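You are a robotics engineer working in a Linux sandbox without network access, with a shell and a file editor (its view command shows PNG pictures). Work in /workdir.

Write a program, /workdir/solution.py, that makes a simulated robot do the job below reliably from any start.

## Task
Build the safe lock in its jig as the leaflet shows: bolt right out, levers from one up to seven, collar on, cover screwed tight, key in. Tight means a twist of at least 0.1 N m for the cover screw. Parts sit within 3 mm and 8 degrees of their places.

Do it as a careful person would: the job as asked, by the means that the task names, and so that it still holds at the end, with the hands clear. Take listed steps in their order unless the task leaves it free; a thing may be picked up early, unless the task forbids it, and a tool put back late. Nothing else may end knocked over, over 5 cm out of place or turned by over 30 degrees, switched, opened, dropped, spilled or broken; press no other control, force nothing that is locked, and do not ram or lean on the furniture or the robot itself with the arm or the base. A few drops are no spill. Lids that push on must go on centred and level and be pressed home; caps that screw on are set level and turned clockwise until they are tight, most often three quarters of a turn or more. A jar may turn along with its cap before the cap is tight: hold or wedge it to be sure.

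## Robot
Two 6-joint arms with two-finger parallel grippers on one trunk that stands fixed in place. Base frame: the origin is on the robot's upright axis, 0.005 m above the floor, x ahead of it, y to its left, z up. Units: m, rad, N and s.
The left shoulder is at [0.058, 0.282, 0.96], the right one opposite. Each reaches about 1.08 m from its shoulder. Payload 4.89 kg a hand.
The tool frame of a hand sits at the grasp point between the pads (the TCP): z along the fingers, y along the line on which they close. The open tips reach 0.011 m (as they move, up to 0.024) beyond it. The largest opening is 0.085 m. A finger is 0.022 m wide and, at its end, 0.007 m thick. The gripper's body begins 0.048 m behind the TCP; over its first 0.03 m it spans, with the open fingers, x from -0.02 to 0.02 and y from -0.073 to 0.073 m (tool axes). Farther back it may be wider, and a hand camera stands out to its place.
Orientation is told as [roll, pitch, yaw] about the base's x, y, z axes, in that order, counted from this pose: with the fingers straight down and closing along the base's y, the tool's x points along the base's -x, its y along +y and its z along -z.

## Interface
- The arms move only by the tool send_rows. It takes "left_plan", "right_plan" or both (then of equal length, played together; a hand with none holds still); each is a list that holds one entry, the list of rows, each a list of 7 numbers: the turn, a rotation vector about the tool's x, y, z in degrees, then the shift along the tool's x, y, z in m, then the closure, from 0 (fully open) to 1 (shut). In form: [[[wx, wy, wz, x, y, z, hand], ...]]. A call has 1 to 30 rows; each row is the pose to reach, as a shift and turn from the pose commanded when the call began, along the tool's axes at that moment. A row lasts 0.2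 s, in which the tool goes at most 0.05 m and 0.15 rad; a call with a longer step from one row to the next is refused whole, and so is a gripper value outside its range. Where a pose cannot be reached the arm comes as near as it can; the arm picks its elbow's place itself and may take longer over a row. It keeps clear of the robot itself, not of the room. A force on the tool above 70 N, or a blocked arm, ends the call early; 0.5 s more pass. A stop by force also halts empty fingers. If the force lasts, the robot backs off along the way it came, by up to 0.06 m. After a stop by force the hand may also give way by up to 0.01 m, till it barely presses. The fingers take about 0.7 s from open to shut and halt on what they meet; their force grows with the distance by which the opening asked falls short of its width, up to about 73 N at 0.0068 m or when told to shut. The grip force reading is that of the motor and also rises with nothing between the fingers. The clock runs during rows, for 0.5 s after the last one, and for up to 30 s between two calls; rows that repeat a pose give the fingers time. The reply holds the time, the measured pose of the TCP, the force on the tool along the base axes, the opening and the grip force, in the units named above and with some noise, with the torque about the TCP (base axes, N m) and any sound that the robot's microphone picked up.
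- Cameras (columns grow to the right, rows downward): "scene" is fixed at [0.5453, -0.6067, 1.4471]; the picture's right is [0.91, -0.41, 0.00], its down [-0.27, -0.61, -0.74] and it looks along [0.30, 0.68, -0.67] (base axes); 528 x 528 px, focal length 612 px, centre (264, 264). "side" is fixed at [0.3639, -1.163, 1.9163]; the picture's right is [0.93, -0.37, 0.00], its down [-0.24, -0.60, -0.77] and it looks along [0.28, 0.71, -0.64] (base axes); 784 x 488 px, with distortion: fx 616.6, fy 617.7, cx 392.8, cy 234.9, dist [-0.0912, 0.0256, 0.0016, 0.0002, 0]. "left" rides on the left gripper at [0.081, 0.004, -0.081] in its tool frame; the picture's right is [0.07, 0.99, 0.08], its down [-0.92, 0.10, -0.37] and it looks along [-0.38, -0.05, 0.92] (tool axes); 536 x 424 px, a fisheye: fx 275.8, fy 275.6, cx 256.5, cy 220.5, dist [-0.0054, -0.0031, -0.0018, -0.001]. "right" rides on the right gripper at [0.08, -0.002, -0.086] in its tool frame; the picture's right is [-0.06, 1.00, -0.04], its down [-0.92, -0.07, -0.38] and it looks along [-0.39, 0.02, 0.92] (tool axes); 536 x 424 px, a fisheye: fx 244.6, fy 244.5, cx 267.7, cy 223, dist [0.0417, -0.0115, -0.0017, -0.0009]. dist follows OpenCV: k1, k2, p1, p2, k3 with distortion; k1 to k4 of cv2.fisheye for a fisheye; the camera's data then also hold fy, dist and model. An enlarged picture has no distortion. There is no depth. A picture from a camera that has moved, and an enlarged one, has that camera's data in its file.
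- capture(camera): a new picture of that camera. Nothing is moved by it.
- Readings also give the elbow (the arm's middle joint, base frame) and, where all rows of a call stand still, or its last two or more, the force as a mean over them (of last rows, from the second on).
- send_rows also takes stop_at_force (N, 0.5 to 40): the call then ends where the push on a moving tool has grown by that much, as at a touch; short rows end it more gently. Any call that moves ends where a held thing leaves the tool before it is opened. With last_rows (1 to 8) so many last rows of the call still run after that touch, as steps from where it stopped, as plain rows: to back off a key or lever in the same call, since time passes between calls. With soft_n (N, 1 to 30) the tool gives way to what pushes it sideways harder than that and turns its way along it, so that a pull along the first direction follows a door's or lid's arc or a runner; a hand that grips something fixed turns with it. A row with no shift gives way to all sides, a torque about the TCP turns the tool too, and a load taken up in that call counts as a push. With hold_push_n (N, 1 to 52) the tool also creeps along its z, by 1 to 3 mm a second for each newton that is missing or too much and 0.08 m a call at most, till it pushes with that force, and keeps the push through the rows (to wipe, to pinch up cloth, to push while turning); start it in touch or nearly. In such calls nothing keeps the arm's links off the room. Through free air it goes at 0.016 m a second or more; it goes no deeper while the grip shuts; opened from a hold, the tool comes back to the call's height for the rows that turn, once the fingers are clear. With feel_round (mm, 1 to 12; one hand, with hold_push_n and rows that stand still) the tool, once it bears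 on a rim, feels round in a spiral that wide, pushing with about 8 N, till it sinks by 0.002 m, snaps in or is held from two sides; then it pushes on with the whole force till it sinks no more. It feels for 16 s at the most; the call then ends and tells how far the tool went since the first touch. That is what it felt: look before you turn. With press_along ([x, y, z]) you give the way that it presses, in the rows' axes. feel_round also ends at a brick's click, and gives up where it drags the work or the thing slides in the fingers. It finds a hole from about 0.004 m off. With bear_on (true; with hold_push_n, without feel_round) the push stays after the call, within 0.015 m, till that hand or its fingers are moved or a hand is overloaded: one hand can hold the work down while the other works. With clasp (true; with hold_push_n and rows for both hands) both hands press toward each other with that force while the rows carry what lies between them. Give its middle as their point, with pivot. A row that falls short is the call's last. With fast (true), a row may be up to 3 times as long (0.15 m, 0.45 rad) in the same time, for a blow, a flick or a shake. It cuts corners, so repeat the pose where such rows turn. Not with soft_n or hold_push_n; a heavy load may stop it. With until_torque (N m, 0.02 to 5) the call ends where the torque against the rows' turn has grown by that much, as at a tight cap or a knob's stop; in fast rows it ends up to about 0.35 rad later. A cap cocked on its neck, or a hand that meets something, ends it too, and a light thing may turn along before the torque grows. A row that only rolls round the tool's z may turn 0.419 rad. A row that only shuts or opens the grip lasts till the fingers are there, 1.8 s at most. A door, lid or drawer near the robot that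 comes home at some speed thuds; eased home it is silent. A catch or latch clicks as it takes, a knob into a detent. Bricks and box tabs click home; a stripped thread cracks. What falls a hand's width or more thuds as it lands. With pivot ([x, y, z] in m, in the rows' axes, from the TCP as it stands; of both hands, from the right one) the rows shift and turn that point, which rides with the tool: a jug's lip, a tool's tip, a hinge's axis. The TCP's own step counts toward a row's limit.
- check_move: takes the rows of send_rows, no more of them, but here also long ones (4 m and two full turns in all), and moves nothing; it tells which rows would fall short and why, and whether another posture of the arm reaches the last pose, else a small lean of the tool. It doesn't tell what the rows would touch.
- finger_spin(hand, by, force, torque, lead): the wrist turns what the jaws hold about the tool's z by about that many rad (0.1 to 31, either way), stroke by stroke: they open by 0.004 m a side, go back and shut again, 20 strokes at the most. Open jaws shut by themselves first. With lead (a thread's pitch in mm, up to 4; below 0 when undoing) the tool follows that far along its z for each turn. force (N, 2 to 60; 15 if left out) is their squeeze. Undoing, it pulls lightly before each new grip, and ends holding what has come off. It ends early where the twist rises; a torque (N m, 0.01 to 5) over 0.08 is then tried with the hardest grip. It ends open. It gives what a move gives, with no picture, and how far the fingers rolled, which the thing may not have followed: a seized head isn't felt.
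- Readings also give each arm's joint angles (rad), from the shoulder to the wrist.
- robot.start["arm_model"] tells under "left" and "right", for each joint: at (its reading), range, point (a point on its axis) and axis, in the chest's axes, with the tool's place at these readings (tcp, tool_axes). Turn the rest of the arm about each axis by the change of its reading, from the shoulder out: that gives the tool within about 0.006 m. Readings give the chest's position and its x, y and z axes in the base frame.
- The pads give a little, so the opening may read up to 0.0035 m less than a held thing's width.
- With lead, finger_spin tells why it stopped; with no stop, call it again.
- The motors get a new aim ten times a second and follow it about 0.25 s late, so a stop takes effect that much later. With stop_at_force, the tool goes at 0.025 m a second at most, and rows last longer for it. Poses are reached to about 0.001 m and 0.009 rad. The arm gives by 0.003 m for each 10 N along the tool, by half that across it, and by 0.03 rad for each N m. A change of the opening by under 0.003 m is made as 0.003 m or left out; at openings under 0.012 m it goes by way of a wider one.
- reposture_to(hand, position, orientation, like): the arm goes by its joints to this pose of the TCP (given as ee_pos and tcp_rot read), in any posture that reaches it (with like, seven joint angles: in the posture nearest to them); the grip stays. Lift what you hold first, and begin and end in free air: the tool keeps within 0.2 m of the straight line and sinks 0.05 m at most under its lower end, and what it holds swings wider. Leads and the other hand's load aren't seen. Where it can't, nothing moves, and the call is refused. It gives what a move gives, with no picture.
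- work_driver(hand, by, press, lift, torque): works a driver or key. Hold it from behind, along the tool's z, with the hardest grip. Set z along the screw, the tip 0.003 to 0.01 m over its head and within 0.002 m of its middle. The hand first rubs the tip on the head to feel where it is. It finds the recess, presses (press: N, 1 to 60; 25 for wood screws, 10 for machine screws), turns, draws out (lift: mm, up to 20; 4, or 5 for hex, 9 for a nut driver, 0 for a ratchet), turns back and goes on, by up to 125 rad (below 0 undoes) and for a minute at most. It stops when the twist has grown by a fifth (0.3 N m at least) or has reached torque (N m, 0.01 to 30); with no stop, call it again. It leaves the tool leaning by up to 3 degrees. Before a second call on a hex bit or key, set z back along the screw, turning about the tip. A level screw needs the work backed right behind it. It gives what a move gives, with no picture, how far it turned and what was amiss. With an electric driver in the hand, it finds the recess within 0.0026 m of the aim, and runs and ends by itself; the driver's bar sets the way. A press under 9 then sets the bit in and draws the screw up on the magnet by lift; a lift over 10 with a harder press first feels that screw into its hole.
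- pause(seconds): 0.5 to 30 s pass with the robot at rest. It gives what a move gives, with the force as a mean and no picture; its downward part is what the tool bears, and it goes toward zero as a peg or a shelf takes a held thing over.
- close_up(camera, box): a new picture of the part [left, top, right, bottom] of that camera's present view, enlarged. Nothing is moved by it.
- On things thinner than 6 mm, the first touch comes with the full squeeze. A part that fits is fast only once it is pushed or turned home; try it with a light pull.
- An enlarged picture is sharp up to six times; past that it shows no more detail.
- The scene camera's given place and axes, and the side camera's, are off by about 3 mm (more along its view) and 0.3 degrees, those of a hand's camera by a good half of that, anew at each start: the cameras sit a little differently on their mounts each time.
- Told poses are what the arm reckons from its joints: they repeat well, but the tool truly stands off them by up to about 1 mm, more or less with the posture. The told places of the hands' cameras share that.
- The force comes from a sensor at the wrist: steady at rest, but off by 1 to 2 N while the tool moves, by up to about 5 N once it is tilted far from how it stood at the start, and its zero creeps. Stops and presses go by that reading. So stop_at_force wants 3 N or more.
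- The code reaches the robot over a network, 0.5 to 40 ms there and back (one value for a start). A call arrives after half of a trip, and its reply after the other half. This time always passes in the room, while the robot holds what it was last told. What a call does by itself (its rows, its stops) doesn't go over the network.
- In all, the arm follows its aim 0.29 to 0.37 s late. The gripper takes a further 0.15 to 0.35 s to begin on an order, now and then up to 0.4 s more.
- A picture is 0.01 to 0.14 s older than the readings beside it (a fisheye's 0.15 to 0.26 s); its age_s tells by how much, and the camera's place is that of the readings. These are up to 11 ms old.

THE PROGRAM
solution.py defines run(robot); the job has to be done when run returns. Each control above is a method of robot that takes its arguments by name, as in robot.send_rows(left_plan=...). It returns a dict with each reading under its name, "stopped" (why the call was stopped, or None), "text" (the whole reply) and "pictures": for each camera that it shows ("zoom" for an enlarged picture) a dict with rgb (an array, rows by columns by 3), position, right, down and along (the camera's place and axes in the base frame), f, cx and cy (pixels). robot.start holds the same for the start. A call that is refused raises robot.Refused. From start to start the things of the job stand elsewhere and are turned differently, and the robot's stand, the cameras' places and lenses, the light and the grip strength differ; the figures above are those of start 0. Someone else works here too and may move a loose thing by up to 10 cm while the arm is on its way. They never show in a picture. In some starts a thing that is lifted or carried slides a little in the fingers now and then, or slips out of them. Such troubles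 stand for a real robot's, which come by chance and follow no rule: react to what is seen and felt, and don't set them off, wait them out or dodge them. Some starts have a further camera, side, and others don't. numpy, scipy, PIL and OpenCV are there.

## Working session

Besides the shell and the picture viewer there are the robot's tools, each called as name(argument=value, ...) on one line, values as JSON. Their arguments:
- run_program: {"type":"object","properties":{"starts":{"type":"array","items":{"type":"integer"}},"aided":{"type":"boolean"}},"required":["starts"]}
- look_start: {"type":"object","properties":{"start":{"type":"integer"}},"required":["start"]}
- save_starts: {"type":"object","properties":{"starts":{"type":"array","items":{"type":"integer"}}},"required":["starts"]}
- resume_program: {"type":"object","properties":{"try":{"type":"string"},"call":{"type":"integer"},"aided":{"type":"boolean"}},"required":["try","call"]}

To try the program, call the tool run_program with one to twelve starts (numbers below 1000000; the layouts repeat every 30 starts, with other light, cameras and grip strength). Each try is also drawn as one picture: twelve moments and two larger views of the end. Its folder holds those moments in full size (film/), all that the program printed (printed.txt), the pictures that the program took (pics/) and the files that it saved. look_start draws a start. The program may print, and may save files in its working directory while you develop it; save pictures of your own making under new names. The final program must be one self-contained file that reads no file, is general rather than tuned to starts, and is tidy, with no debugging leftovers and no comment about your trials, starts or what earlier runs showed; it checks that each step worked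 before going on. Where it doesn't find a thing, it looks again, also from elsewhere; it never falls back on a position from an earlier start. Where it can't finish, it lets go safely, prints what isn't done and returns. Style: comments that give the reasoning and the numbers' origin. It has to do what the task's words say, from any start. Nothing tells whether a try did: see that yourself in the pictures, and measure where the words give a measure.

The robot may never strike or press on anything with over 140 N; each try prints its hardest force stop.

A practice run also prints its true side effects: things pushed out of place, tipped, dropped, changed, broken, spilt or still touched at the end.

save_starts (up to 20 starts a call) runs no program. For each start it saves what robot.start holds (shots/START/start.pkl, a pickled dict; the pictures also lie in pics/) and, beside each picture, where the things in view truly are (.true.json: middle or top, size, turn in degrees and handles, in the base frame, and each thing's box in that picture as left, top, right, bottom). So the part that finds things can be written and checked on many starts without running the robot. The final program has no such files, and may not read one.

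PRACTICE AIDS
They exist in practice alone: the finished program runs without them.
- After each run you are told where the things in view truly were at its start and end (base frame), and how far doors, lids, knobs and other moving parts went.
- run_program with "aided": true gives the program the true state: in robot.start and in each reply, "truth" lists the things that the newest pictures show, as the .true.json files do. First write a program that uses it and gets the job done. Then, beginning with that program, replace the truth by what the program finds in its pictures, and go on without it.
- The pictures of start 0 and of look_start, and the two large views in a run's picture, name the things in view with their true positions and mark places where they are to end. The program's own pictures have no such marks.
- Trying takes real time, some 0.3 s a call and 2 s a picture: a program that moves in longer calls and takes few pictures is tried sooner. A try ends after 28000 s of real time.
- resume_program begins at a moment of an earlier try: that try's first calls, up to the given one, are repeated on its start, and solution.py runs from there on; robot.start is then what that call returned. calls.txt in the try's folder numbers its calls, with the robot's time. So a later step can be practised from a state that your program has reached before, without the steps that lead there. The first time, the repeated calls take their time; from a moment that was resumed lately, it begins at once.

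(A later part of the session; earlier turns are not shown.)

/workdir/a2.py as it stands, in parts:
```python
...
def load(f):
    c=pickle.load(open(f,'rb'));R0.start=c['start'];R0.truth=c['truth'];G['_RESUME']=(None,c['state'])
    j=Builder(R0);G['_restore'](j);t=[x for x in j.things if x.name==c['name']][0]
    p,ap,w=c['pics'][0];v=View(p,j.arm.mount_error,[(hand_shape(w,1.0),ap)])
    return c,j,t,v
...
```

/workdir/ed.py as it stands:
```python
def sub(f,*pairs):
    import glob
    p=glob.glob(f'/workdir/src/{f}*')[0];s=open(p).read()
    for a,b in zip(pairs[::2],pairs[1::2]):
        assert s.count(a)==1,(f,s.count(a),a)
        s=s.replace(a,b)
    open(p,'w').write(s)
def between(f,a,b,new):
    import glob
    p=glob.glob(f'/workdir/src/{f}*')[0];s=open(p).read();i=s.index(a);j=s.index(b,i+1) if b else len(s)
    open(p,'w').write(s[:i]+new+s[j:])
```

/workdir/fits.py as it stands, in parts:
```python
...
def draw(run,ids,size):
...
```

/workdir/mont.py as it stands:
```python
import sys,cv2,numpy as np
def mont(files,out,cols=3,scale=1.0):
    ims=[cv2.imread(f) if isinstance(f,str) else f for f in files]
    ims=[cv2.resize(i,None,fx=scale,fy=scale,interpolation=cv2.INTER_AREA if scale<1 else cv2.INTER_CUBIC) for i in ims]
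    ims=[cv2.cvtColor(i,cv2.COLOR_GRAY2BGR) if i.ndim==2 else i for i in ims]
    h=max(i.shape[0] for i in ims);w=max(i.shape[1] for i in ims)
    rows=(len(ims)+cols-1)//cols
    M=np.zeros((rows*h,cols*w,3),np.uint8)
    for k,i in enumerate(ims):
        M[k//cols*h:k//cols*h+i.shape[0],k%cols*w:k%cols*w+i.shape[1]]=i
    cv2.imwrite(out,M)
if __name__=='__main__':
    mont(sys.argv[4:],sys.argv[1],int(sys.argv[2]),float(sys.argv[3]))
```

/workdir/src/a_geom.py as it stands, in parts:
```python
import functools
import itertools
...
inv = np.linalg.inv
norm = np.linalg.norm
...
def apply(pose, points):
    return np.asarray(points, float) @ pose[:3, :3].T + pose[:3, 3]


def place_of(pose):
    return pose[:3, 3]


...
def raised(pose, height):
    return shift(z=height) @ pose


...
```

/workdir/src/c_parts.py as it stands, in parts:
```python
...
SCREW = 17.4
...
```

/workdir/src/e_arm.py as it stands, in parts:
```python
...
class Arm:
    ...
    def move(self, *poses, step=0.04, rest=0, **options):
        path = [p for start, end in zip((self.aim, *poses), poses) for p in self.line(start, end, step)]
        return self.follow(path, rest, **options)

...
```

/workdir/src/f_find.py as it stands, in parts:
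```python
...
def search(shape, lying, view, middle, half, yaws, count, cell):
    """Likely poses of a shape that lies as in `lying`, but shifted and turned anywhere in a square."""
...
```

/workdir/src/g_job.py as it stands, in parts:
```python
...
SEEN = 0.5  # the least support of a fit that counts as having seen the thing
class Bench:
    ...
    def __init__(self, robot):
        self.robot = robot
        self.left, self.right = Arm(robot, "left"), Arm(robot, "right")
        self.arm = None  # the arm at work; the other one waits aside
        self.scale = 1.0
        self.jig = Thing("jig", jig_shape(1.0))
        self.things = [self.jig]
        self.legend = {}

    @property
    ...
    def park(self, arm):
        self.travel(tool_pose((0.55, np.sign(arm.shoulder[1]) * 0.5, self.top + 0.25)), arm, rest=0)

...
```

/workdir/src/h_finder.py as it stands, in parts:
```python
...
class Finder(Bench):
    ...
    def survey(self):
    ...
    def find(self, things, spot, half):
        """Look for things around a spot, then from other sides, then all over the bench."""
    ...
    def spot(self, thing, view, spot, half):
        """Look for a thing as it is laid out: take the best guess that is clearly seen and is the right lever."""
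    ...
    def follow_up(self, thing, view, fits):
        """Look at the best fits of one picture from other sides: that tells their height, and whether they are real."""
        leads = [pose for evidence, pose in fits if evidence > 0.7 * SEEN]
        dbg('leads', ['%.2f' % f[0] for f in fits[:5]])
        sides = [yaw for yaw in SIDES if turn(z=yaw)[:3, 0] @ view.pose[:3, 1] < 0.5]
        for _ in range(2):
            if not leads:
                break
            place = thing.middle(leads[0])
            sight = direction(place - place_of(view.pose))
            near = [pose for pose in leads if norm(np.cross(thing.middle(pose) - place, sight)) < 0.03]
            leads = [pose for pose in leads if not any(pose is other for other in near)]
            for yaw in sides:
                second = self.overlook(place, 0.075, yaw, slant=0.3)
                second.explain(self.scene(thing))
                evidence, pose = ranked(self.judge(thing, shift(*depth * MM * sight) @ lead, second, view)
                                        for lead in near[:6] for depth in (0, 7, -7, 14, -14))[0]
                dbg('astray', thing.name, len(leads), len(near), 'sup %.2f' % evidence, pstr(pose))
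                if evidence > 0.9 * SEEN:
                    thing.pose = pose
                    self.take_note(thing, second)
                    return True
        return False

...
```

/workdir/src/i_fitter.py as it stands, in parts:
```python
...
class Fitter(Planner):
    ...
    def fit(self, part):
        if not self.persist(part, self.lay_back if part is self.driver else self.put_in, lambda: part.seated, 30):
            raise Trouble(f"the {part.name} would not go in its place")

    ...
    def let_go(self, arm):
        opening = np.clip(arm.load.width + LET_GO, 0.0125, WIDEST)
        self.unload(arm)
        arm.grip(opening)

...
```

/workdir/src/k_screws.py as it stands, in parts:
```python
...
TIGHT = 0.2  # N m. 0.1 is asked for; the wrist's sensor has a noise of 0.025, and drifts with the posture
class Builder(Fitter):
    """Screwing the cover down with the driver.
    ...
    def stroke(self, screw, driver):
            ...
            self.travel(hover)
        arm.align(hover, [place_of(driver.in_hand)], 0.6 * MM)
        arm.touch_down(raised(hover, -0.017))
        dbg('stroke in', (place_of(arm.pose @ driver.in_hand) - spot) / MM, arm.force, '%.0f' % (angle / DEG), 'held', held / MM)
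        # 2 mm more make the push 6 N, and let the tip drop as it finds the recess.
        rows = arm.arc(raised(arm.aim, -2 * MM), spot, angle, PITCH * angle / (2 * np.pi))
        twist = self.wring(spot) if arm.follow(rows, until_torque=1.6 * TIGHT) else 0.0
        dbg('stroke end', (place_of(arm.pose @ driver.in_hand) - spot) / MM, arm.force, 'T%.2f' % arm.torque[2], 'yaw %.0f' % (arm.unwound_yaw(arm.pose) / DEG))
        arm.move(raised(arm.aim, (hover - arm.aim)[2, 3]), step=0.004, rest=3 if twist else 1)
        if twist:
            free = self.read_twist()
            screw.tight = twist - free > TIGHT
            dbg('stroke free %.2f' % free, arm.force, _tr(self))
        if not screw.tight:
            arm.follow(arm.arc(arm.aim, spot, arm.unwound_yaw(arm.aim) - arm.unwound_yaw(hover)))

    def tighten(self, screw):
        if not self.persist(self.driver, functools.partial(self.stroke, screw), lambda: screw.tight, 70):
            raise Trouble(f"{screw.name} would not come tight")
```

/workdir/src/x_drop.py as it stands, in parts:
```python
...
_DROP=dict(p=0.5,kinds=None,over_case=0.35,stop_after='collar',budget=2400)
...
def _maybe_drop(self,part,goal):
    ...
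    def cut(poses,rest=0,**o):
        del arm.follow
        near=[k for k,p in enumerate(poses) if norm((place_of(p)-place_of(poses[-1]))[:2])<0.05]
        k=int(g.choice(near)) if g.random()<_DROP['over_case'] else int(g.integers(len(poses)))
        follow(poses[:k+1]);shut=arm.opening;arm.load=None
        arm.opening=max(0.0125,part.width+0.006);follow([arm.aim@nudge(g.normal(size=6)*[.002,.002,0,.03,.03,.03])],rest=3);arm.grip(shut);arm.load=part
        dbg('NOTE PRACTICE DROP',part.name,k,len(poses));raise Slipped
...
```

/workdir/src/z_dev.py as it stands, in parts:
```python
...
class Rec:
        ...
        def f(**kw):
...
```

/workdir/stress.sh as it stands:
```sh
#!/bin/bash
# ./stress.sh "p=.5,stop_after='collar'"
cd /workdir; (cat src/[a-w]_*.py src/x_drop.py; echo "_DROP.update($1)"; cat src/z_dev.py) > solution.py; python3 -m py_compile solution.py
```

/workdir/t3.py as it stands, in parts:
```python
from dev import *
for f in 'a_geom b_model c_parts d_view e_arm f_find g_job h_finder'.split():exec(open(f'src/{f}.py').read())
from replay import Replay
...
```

```bash
cd /workdir; python3 sv.py '028*' | cut -c1-700
```

```text
## 028_start0
<51 !! send_rows ['heard: thud']> 
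 52 DROP bolt: e.91 FOUND@58(0mm t2/2) gripr-1 OK 
 86 DROP lever 1: e.96 FOUND@92(1mm t176/176) pinchl8 handover-lever OK 
 128 DROP lever 2: e.96 FOUND@134(1mm t0/0) pinchl27 set-down e.92 FOUND@153(1mm t0/0) gripr7 OK 
 180 SLIP: e.96 FOUND@186(0mm t14/15) gripl1 OK 
 224 DROP lever 5: e.47 FOUND@230(7mm t11/34) pinchl59 closely#85=.21 e.70 FOUND@239(1mm t29/34) gripr24 gripl33 no-hold gripl32 no-hold gripl30 no-hold gripl31 no-hold gripr27 no-hold gripl34 no-hold gripl13 no-hold gripr13 no-hold gripr17 no-hold gripr18 gripl12 at_load#99=.16 e.83 FOUND@331(0mm t28/29) gripl15 at_load#104=.23 e.67 FOUND@346(2mm t23/29) gripl15 gripl33 no-hold gripl33 no-hold gripr26 no-hold gripl34 no-hold gripl21 no-hold gripl16 no-hold gripl18 at_load#116=.13 
 [413 1415s] END scale 
## 028_start1
 71 SLIP: e.95 FOUND@77(0mm t13/13) gripl0 OK 
 129 SLIP: e.89 FOUND@135(0mm t0/0) gripl0 
 145 DROP lever 4: e.79 FOUND@151(0mm t16/16) gripl7 no-hold gripl8 closely#62=.27 e.81 FOUND@167(0mm t10/12) gripr14 no-hold gripr14 no-hold gripr13 no-hold gripr14 no-hold gripr12 gripr22 no-hold gripr44 no-hold gripr43 no-hold gripr48 no-hold gripr50 no-hold gripr51 no-hold gripr51 no-hold gripr55 no-hold gripr55 e.78 FOUND@267(1mm t1/0) pinchr60 no-hold pinchr59 e.81 FOUND@285(1mm t1/0) pinchr61 e.82 FOUND@293(1mm t1/0) pinchr60 e.80 FOUND@301(1mm t0/0) 
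 [301 917s] END scale 0
## 028_start6
 52 DROP bolt: e.34 e.33 e.00 e.30 e.42 e.48 FOUND@78(208mm t102/0) pinchl9 no-hold pinchl9 closely#28=.29 e.40 e.35 e.45 e.36 e.44 e.36 e.38 e.37 none e.48 FOUND@128(228mm t87/0) pinchl7 closely#30=.41 e.36 e.36 e.35 e.35 e.40 e.39 e.47 FOUND@161(236mm t101/0) pinchl9 closely#32=.37 e.39 e.40 e.40 e.38 e.45 e.38 e.22 e.30 none e.45 e.49 FOUND@207(237mm t97/0) pinchl6 closely#34=.39 e.39 e.40 e.37 e.37 e.41 e.34 e.34 e.34 none e.46 FOUND@249(211mm t93/0) pinchl8 closely#36=.40 e.38 e.35 e.33 e.32 e.46 FOUND@273(271mm t101/0) pinchl21 closely#38=.38 e.41 e.40 e.40 e.40 e.41 e.41 e.43 e.45 none e.46 FOUND@316(233mm t91/0) pinchl7 closely#40=.36 e.39 e.39 e.39 e.48 FOUND@336(253mm t79/0) pinchl
 [516 1634s] END scale 
## 028_start8
 73 DROP lever 1: e.98 FOUND@79(0mm t2/0) pinchl28 set-down e.97 FOUND@98(0mm t1/0) gripl6 no-hold gripl7 OK 
 133 DROP lever 2: e.71 FOUND@139(0mm t1/0) gripl1 OK 
 164 DROP lever 3: e.68 FOUND@170(0mm t22/21) gripl3 OK 
 195 DROP lever 4: e.76 FOUND@201(0mm t28/28) gripr9 no-hold gripr8 closely#73=.12 none e.30 e.29 e.32 e.00 none e.56 FOUND@239(0mm t33/38) gripr8 gripr8 no-hold pinchl9 e.26 e.00 none e.31 e.00 none e.35 e.40 e.37 e.34 none e.73 FOUND@292(0mm t36/38) gripr11 no-hold pinchl9 none e.33 e.00 none e.33 e.37 e.37 e.34 none e.72 FOUND@337(0mm t37/38) gripr11 
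 343 SLIP: no-hold pinchl9 closely#83=.32 e.84 FOUND@354(0mm t26/26) gripr9 no-hold gripr12 closely#86=.16 e.78 FOUND@370(0mm t0/0) gripr64 no-hold pinchr64 no-hold gripr63 no-hold pinchr64 e.76 FOUND@402(0mm t0/0) pinchr64 e.78 FOUND@410(0mm t0/0) pinchr64 e.78 FOUND@418(0mm t0/0) pinchr64 
 [420 1245s] END scale 
```

```bash
cd /workdir && python3 - <<'EOF'
from fits import *
I=draw('028_start0',['86','87','99'],400)+draw('028_start1',['59','c166','c267'],400)+draw('028_start8',['70','73'],400)+draw('028_start6',['c55'],400)
mont(I,'v/f.png',3)
EOF
sed -n '/^\[151 /,/^\[185 /p' runs/028_start1/log.txt | grep -v "fit#\|leads" | sed 's/  */ /g;s/array//;s/'"'"'//g' | cut -c1-170
```

```text
[151 273s] astray lever 4 0 2 sup 0.79 (830.1 -26.7 753.4 y-88.9 t16.5)
[151 273s] NOTE astray lever 4 True 9.2s err [ 0.2 0.7 -0.4] yaw -89/-89 tilt 16/16
[151 273s] grip lever 4 left cost 7.2 {point: ([29.65, -2.08, 1.2 ]), yaw: 3.142, width: 0.029, pitch: 0.14, offset: 0.002, probe: 0.004, opening: 0.039, cost: 6.919}
[156 292s] touch z 776.10 F 2.1
[157 298s] gripped lever 4 width 32.0 of 28.6 26.1 [-3.22 0.55 2.68]
[158 300s] NOTE no hold -1.5676671557989241
[159 301s] grip lever 4 left cost 8.1 {point: ([29.65, -2.08, 1.2 ]), yaw: 3.142, width: 0.029, pitch: 0.524, offset: 0.002, probe: 0.004, opening: 0.039, cost: 8.071}
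[167 329s] astray lever 4 0 3 sup 0.81 (831.3 -33.7 752.3 y-92.5 t10.4)
[167 329s] NOTE astray lever 4 True 9.6s err [ 0. 0.8 -0.4] yaw -92/-92 tilt 10/12
[167 329s] grip lever 4 right cost 14.4 {point: ([36.56, -2.08, 1.2 ]), yaw: 3.142, width: 0.029, pitch: -0.419, offset: 0.004, probe: 0.004, opening: 0.04, cost: 9.257}
[173 367s] touch z 785.10 F 2.3
[174 368s] NOTE no hold 7.579780611830955
[175 369s] grip lever 4 right cost 14.8 {point: ([36.56, -2.08, 1.2 ]), yaw: 3.142, width: 0.029, pitch: -0.279, offset: 0.004, probe: 0.004, opening: 0.04, cost: 8.838}
[180 399s] touch z 784.40 F 2.6
[181 400s] NOTE no hold 6.5507988665113315
[182 401s] grip lever 4 right cost 13.4 {point: ([36.56, -2.08, 1.2 ]), yaw: 3.142, width: 0.029, pitch: 0.14, offset: 0.004, probe: 0.004, opening: 0.04, cost: 8.419}
[187 431s] touch z 780.70 F 2.4
[188 432s] NOTE no hold 3.1333145936436324
[189 433s] grip lever 4 right cost 14.2 {point: ([5.93, 0. , 1.2 ]), yaw: 3.142, width: 0.024, pitch: -0.524, offset: 0.004, probe: 0.004, opening: 0.038, cost: 9.371}
[194 465s] touch z 780.10 F 2.4
[196 467s] gripped lever 4 width 21.6 of 24.5 6.0 [-9.28 -1.78 4.82]
[197 469s] NOTE no hold 1.1542510849341658
[198 470s] grip lever 4 right cost 12.3 {point: ([5.93, 0. , 1.2 ]), yaw: 3.142, width: 0.024, pitch: -0.14, offset: 0.004, probe: 0.004, opening: 0.038, cost: 8.219}
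[200 495s] grip lever 4 right cost 22.7 {point: ([36.56, -2.08, 1.2 ]), yaw: 3.142, width: 0.029, pitch: -0.279, offset: 0.004, probe: 0.004, opening: 0.04, cost: 8.838}
[205 522s] touch z 786.80 F 1.9
[206 523s] touch z 786.70 F 4.0
[207 524s] NOTE no hold 6.74993009455882
[208 525s] grip lever 4 right cost 44.8 {point: ([36.56, -2.08, 1.2 ]), yaw: 3.142, width: 0.029, pitch: -0.524, offset: 0.002, probe: 0.004, opening: 0.036, cost: 9.071}
[213 550s] touch z 786.50 F -1.5
[214 551s] touch z 786.40 F -0.8
[215 553s] touch z 786.40 F 1.5
[216 554s] touch z 785.50 F 1.3
[216 554s] NOTE no hold 6.193499681949932
[217 555s] grip lever 4 right cost 43.6 {point: ([5.93, 0. , 1.2 ]), yaw: 3.142, width: 0.024, pitch: -0.419, offset: 0.004, probe: 0.004, opening: 0.038, cost: 9.057}
[222 580s] touch z 785.20 F 2.0
[223 582s] touch z 784.90 F 3.7
[224 582s] NOTE no hold 5.909212377067097
[225 583s] grip lever 4 right cost 48.3 {point: ([43.48, -2.08, -6.49]), yaw: 3.142, width: 0.029, pitch: -0.419, roll: 0.175, offset: 0.004, opening: 0.04, cost: 7.247}
[229 608s] touched at 15.957664874626353 [-0.8 -0.6 1.5]
[230 609s] NOTE no hold 15.957664874626353
[231 609s] grip lever 4 right cost 50.6 {point: ([36.56, -2.08, -6.49]), yaw: 3.142, width: 0.029, pitch: -0.524, roll: 0.175, offset: 0.004, opening: 0.04, cost: 7.061}
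[235 637s] touched at 13.090964285941586 [-0.5 0.5 0.5]
[236 638s] NOTE no hold 14.490964285941542
[237 638s] grip lever 4 right cost 51.0 {point: ([43.48, -2.08, -4.75]), yaw: 3.142, width: 0.029, pitch: -0.524, roll: 0.087, offset: 0.002, opening: 0.039, cost: 4.616}
[241 664s] touched at 18.03866395968623 [-0.9 -0.7 2.1]
[242 665s] NOTE no hold 18.03866395968623
[243 666s] grip lever 4 right cost 51.3 {point: ([36.56, -2.08, 1.2 ]), yaw: 3.142, width: 0.029, pitch: -0.524, offset: -0.004, probe: 0.004, opening: 0.043, cost: 8.871
[248 693s] touch z 789.10 F -3.3
[249 694s] touch z 789.10 F -1.9
[250 696s] touch z 788.90 F -0.1
[251 697s] touch z 788.80 F 1.7
[252 698s] NOTE no hold 10.22979020739545
[253 699s] grip lever 4 right cost 55.2 {point: ([36.56, -2.08, -6.49]), yaw: 3.142, width: 0.029, pitch: -0.419, roll: 0.175, offset: -0.004, opening: 0.043, cost: 6.047
[257 726s] touched at 12.031734548886396 [-0.5 -1.4 2.2]
[258 727s] NOTE no hold 12.231734548886486
[259 728s] grip lever 4 right cost 55.9 {point: ([43.48, -2.08, -4.75]), yaw: 3.142, width: 0.029, pitch: -0.524, roll: 0.087, offset: 0.004, opening: 0.043, cost: 5.116}
[267 766s] astray lever 4 1 3 sup 0.78 (831.8 -34.7 750.0 y-93.2 t0.5)
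[267 766s] NOTE astray lever 4 True 7.8s err [ 0.3 -1.2 0.4] yaw -93/-93 tilt 1/0
[267 766s] grip lever 4 right cost 60.3 {point: ([24.61, 0. , 1.19]), width: 0.068, probe: 0.004, pinch: 1, opening: 0.074, cost: 7.5}
[272 798s] touch z 790.90 F -19.1
[273 799s] touch z 790.50 F -17.5
[274 801s] touch z 790.50 F -17.5
[275 802s] touch z 790.00 F -15.8
[276 803s] NOTE no hold 21.594767767608158
[277 804s] grip lever 4 right cost 59.8 {point: ([24.61, 0. , 1.19]), yaw: 3.142, width: 0.068, probe: 0.004, pinch: 1, opening: 0.074, cost: 7.5}
[285 841s] astray lever 4 3 3 sup 0.81 (831.5 -34.8 750.3 y-93.2 t0.6)
[285 841s] NOTE astray lever 4 True 8.0s err [ 0.1 -1.2 0.6] yaw -93/-93 tilt 1/0
[285 841s] grip lever 4 right cost 61.0 {point: ([24.61, 0. , 1.19]), yaw: 3.142, width: 0.068, probe: 0.004, pinch: 1, opening: 0.074, cost: 7.5}
[293 879s] astray lever 4 3 3 sup 0.82 (831.7 -34.8 750.1 y-93.2 t0.6)
[293 879s] NOTE astray lever 4 True 9.6s err [ 0.2 -1.3 0.3] yaw -93/-93 tilt 1/0
[293 879s] grip lever 4 right cost 60.7 {point: ([24.61, 0. , 1.19]), yaw: 3.142, width: 0.068, probe: 0.004, pinch: 1, opening: 0.074, cost: 7.5}
[301 917s] astray lever 4 3 3 sup 0.80 (831.7 -35.0 750.1 y-93.2 t0.3)
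[301 917s] NOTE astray lever 4 True 9.6s err [ 0.2 -1.4 0.3] yaw -93/-93 tilt 0/0
[301 917s] Traceback (most recent call last):
 File "solution.py", line 1956, in run
 try:_run(r)
 ~~~~^^^
 File "solution.py", line 1824, in run
 job.fit(part)
 ~~~~~~~^^^^^^
 File "solution.py", line 1949, in _f
 _CK[part.name]=_state(self);dbg(=====,part.name);_fit(self,part);_CK[after +part.name]=_state(self)
 ~~~~^^^^^^^^^^^
 File "solution.py", line 1865, in _f0
 _fit0(self,part)
 ~~~~~^^^^^^^^^^^
 File "solution.py", line 1519, in fit
 raise Trouble(f"the {part.name} would not go in its place")
<run_path>.Trouble: the lever 4 would not go in its place

[301 917s] END scale 0.9882411279225627Traceback (most recent call last):
  File "<stdin>", line 2, in <module>
  File "/workdir/fits.py", line 12, in draw
    im=cv2.imread(files[n]);k=size/max(im.shape)
                  ~~~~~^^^
KeyError: 166
```

View /workdir/v/f.png

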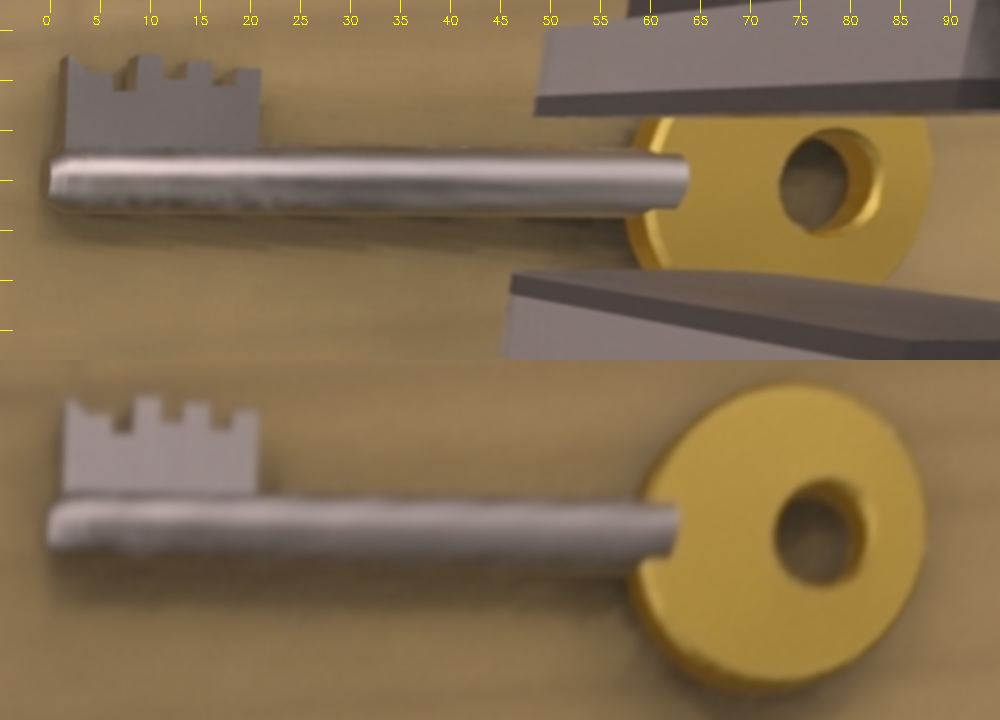

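```bash
cd /workdir && rm v/f.png; python3 - <<'EOF'
from fits import *
I=draw('028_start0',['86','99','104'],330)+draw('028_start1',['c151','c267'],330)+draw('028_start8',['c201','c239'],330)+draw('028_start6',['c55'],330)
mont(I,'v/f.png',4)
EOF
for r in 0 8; do grep -h -A1 "gripped\|touched at" runs/028_start$r/log.txt | grep -B1 "no hold" | grep gripped | awk '{printf "%s %s/%s  ",$1,$7,$9}'; echo; done
```

```text
[277 33.6/26.9  [293 34.7/26.9  [302 23.1/26.9  [310 23.1/26.9  [358 37.4/26.9  [376 31.8/26.9  [392 36.0/26.9  
[104 33.3/28.4  [207 26.3/29.3  [343 21.5/25.1  [360 25.9/29.3  
```

View /workdir/v/f.png

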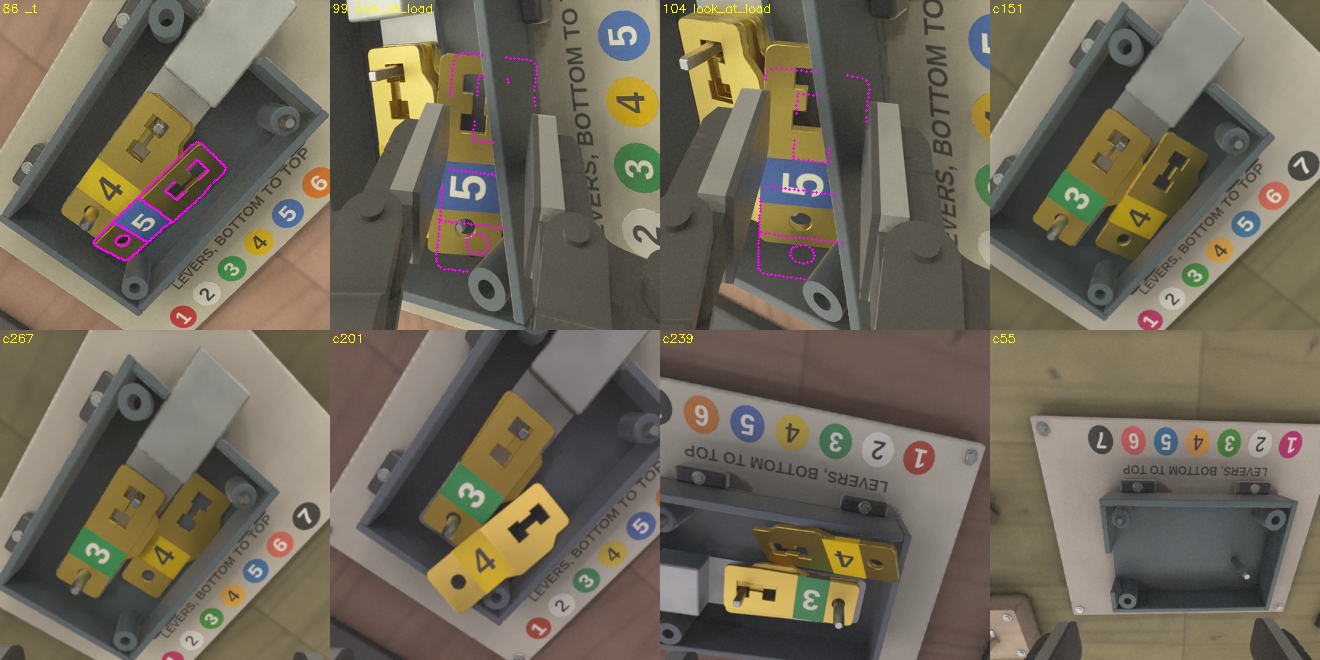

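```bash
cd /workdir && cat > s1.py <<'EOF'
import pickle,glob,numpy as np,re,sys
np.set_printoptions(precision=0,suppress=True)
N=0
for run in sorted(glob.glob('runs/%s/'%sys.argv[1])):
    try:st,C=pickle.load(open(run+'rec.pkl','rb'));ck=pickle.load(open(run+'ck.pkl','rb'))
    except Exception:continue
    if 'bolt' not in ck:continue
    N+=1;J=np.linalg.inv(ck['bolt']['things']['jig']['pose'])
    for i,(n,kw,o) in enumerate(C):
        if 'left the tool' in (o.get('stopped') or ''):
            side='left' if 'left_plan' in kw else 'right';name=[k for k,v in ck.items() if v['n']<=i and 'after' not in k][-1]
            key={'lever':'red white green yellow blue orange black'.split()[int(name[-1])-1]+' marked' if name.startswith('lever') else '','cover':'lock cover'}.get(name.split()[0],name.split()[0])
            T=[t for c in C[i:i+12] if c[2].get('pictures') for t in c[2].get('truth',[]) if key in t['name']]
            f=lambda p:(J@np.r_[p,1])[:3]*1e3
            print(run[5:-1],name,re.search(r'row (\d+)',o['stopped'])[1],'/',len(kw[side+'_plan'][0]),'hand',f(o[side+'_ee_pos']),'lands',(f(T[0]['centre']),T[0]['tilt']) if T else None)
print(N)
EOF
python3 s1.py '*'; sed -n '/^\[4[4-9] /,/^\[55 /p' runs/028_start6/log.txt | cut -c1-130 | tail -5; python3 - <<'EOF'
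import pickle
C=pickle.load(open('/workdir/runs/028_start6/rec.pkl','rb'))[1]
for n,k,o in C[47:53]:print(n,o.get('right_ee_pos'),o.get('right_gripper_width'),o.get('right_contact_force'),o.get('stopped'))
print([(i,t['centre'],t['tilt']) for i,c in enumerate(C) if c[2].get('pictures') for t in c[2].get('truth',[]) if 'bolt' in t['name'] and i>45][:4])
EOF
```

```text
012_start11 screw 2 1 / 3 hand [46. 28. 30.] lands None
012_start11 screw 2 1 / 1 hand [47. 28. 30.] lands None
012_start11 screw 2 1 / 1 hand [47. 28. 30.] lands None
012_start11 screw 2 1 / 1 hand [47. 28. 31.] lands None
012_start11 screw 2 1 / 1 hand [47. 27. 30.] lands None
012_start11 screw 2 1 / 1 hand [46. 27. 30.] lands None
012_start11 screw 2 1 / 1 hand [46. 27. 30.] lands None
012_start11 screw 2 1 / 1 hand [46. 27. 30.] lands None
012_start11 screw 2 1 / 1 hand [47. 29. 30.] lands None
012_start11 screw 2 1 / 1 hand [46. 27. 30.] lands None
012_start11 screw 2 1 / 1 hand [47. 28. 30.] lands None
012_start11 screw 2 1 / 1 hand [46. 28. 30.] lands None
012_start11 screw 2 1 / 1 hand [46. 28. 30.] lands None
012_start11 screw 2 1 / 1 hand [46. 28. 30.] lands None
012_start11 screw 2 1 / 1 hand [47. 28. 30.] lands None
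012_start11 screw 2 1 / 1 hand [47. 28. 30.] lands None
012_start11 screw 2 3 / 19 hand [47. 28. 30.] lands None
012_start11 screw 2 2 / 19 hand [46. 28. 30.] lands None
012_start11 screw 2 1 / 1 hand [47. 28. 30.] lands None
012_start11 screw 2 1 / 1 hand [47. 28. 30.] lands None
012_start11 screw 2 1 / 1 hand [46. 27. 30.] lands None
012_start11 screw 2 1 / 1 hand [47. 28. 30.] lands None
012_start11 screw 2 1 / 1 hand [47. 27. 30.] lands None
012_start11 screw 2 1 / 1 hand [47. 28. 30.] lands None
012_start11 screw 2 1 / 1 hand [46. 28. 30.] lands None
012_start11 screw 2 1 / 1 hand [46. 28. 30.] lands None
012_start12 lever 2 5 / 11 hand [-113.    2.   42.] lands (array([-161.,   57.,  -31.]), 180)
012_start2 lever 7 7 / 12 hand [-72. -38.  42.] lands (array([-124.,  -77.,  -31.]), 3)
012_start6 screw 2 16 / 19 hand [51. 30. 31.] lands None
012_start7 lever 7 12 / 28 hand [-120.    1.   42.] lands (array([-118.,   13.,  -39.]), 180)
017_start1 lever 2 9 / 22 hand [-12.   5.  21.] lands (array([-10.,   3., -19.]), 0)
018_start2 lever 2 4 / 4 hand [-290.   -6.   24.] lands (array([-300.,   -4.,  -23.]), 0)
018_start7 bolt 3 / 17 hand [ 144. -195.   77.] lands (array([  97., -164.,  -28.]), 0)
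027_start5 lever 7 12 / 12 hand [-6.  4. 33.] lands (array([-11.,  15.,  -4.]), 46)
027_start5 lever 7 3 / 4 hand [28. 46. 72.] lands None
028_start0 lever 3 1 / 14 hand [-83. -18.  42.] lands (array([-103.,  -11.,  -30.]), 15)
028_start1 lever 1 7 / 7 hand [-47.   3.  41.] lands (array([-106.,    6.,  -31.]), 13)
028_start1 lever 4 4 / 4 hand [-281. -116.   25.] lands (array([-276., -121.,  -21.]), 0)
028_start8 lever 4 3 / 3 hand [-34. -22.  21.] lands (array([-15., -24.,  -9.]), 26)
26
[49 97s]   fit#25 slid sup 0.89 (689.7 -267.1 769.3 y67.1 t0.8) moved 2.8mm 0.7deg
[49 97s] in hand bolt [-0.32 -0.4   0.99] [-0.19 -1.21 -0.24] w 27.7
[52 106s] NOTE PRACTICE DROP bolt 22 28
[52 106s] NOTE slipped bolt
[55 112s] leads ['0.47', '0.43', '0.40', '0.40', '0.39']
send_rows [0.7333, -0.164, 0.7955] 0.0277 [0.6, 0.0, -1.6] None
close_up None None None None
send_rows [0.8592, -0.1016, 0.8908] 0.0277 [-0.1, -0.1, -1.5] None
send_rows [0.8613, -0.1024, 0.8908] 0.0335 [0.0, 0.2, 0.2] None
send_rows [0.8613, -0.1024, 0.8908] 0.0195 [0.0, -0.1, 0.5] None
send_rows [0.8741, -0.0424, 0.8593] 0.0195 [0.5, -0.8, 0.4] None
[(48, [0.71, -0.218, 0.781], 0), (54, [0.862, -0.229, 0.759], 0), (57, [0.862, -0.229, 0.759], 0), (61, [0.862, -0.229, 0.759], 0)]
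```

```bash
cd /workdir && python3 - <<'EOF'
import glob,re
for f in sorted(glob.glob('runs/027*/log.txt')):
    o=[];first=True
    for l in open(f):
        if 'stroke end' in l:
            z=float(re.findall(r'\[([-\d\. e]+)\]',l)[0].split()[2])
            if first:o.append('| %.1f'%z);first=False
        if 'stroke wring' in l:tw=float(l.split()[4])
        if 'stroke free' in l and tw-float(l.split()[4])>.2:o.append('-> %.1f (%.2f)'%(z,tw-float(l.split()[4])));first=True
    print(f[5:16],*o)
EOF
```

```text
027_start12 | 15.0 -> 8.8 (0.52) | 14.6
027_start13 | 14.5 -> 9.2 (0.28) | 14.3 -> 9.3 (0.29)
027_start18 | 15.3 -> 9.1 (0.48) | 14.7 -> 8.1 (0.38)
027_start2/ | 13.2 -> 8.4 (0.49) | 13.6 -> 9.1 (0.50)
027_start3/ | 14.5 -> 9.1 (0.43) | 14.0 -> 8.3 (0.29)
027_start5/
```

```bash
cd /workdir && cat > src/m_run.py <<'EOF'

    # -- the whole job

    def build(self):
        self.survey()
        for part in self.parts[:-1]:
            self.fit(part)
        self.find([self.driver], apply(self.jig.pose, (0.35, 0, 0)), 0.14)
        for screw in self.screws:
            self.tighten(screw)
        self.fit(self.driver)
        self.fit(self.key)

    def withdraw(self):
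        """Lay down whatever is still held, and take both hands clear."""
        for arm in sorted((self.left, self.right), key=lambda arm: arm is not self.arm):
            self.arm = arm
            with contextlib.suppress(Trouble, Slipped, self.robot.Refused):
                if arm.load:
                    (self.lay_back if arm.load is self.driver else self.set_down)(arm.load)
            with contextlib.suppress(Trouble, self.robot.Refused):
                if arm.load:
                    self.let_go(arm)
                self.park(arm)

    def undone(self):
        if not self.parts:
            return ["the lock is not begun"]
        return ([f"{part.name} is not in place" for part in self.parts if not part.seated]
                + [f"{screw.name} is not tight" for screw in self.screws if not screw.tight]
                + ["the screwdriver is not back"] * (self.driver.home is not None and not self.driver.seated))


def run(robot):
    job = Builder(robot)
    try:
        job.build()
    except (Trouble, robot.Refused) as trouble:
        print(f"Stopped: {trouble}.")
    job.withdraw()
    print("Not done: " + "; ".join(job.undone()) + "." if job.undone() else "The lock is built.")
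EOF
python3 - <<'EOF'
from ed import *
sub('a_geom','import functools','import contextlib\nimport functools')
sub('g_job','        self.things = [self.jig]\n','        self.things = [self.jig]\n        self.parts = []  # those of the lock, in the order in which they go in\n')
sub('h_finder','evidence > 0.7 * SEEN]','evidence > 0.85 * SEEN]','if evidence > 0.9 * SEEN:','if evidence > 1.1 * SEEN:  # chance matches in clutter reach almost SEEN')
sub('k_screws','''        arm.move(raised(arm.aim, (hover''','''        # The tip sits 3 mm deep in the head. So if it is below the top of a head that is home, the head is within 3 mm.
        is_down = (arm.pose @ driver.in_hand)[2, 3] < spot[2] + SCREW * self.unit - screw.proud
        arm.move(raised(arm.aim, (hover''','screw.tight = twist - free > TIGHT','screw.tight = is_down and twist - free > TIGHT')
sub('x_drop','''else int(g.integers(len(poses)))''','''else int(g.choice([k for k,p in enumerate(poses) if k==0 or part.kind not in('lever','collar') or norm((place_of(p)-place_of(self.jig.pose))[:2])>0.08]))''',
"if g.random()<_DROP['over_case']","if g.random()<(_DROP['over_case'] if part.kind in('lever','collar') else .2)")
EOF
./stress.sh "p=.5,kinds=dict(lever=.1,bolt=.5,screw=.4),over_case=0,stop_after=None,budget=2700"
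```

```text
(no output)
```

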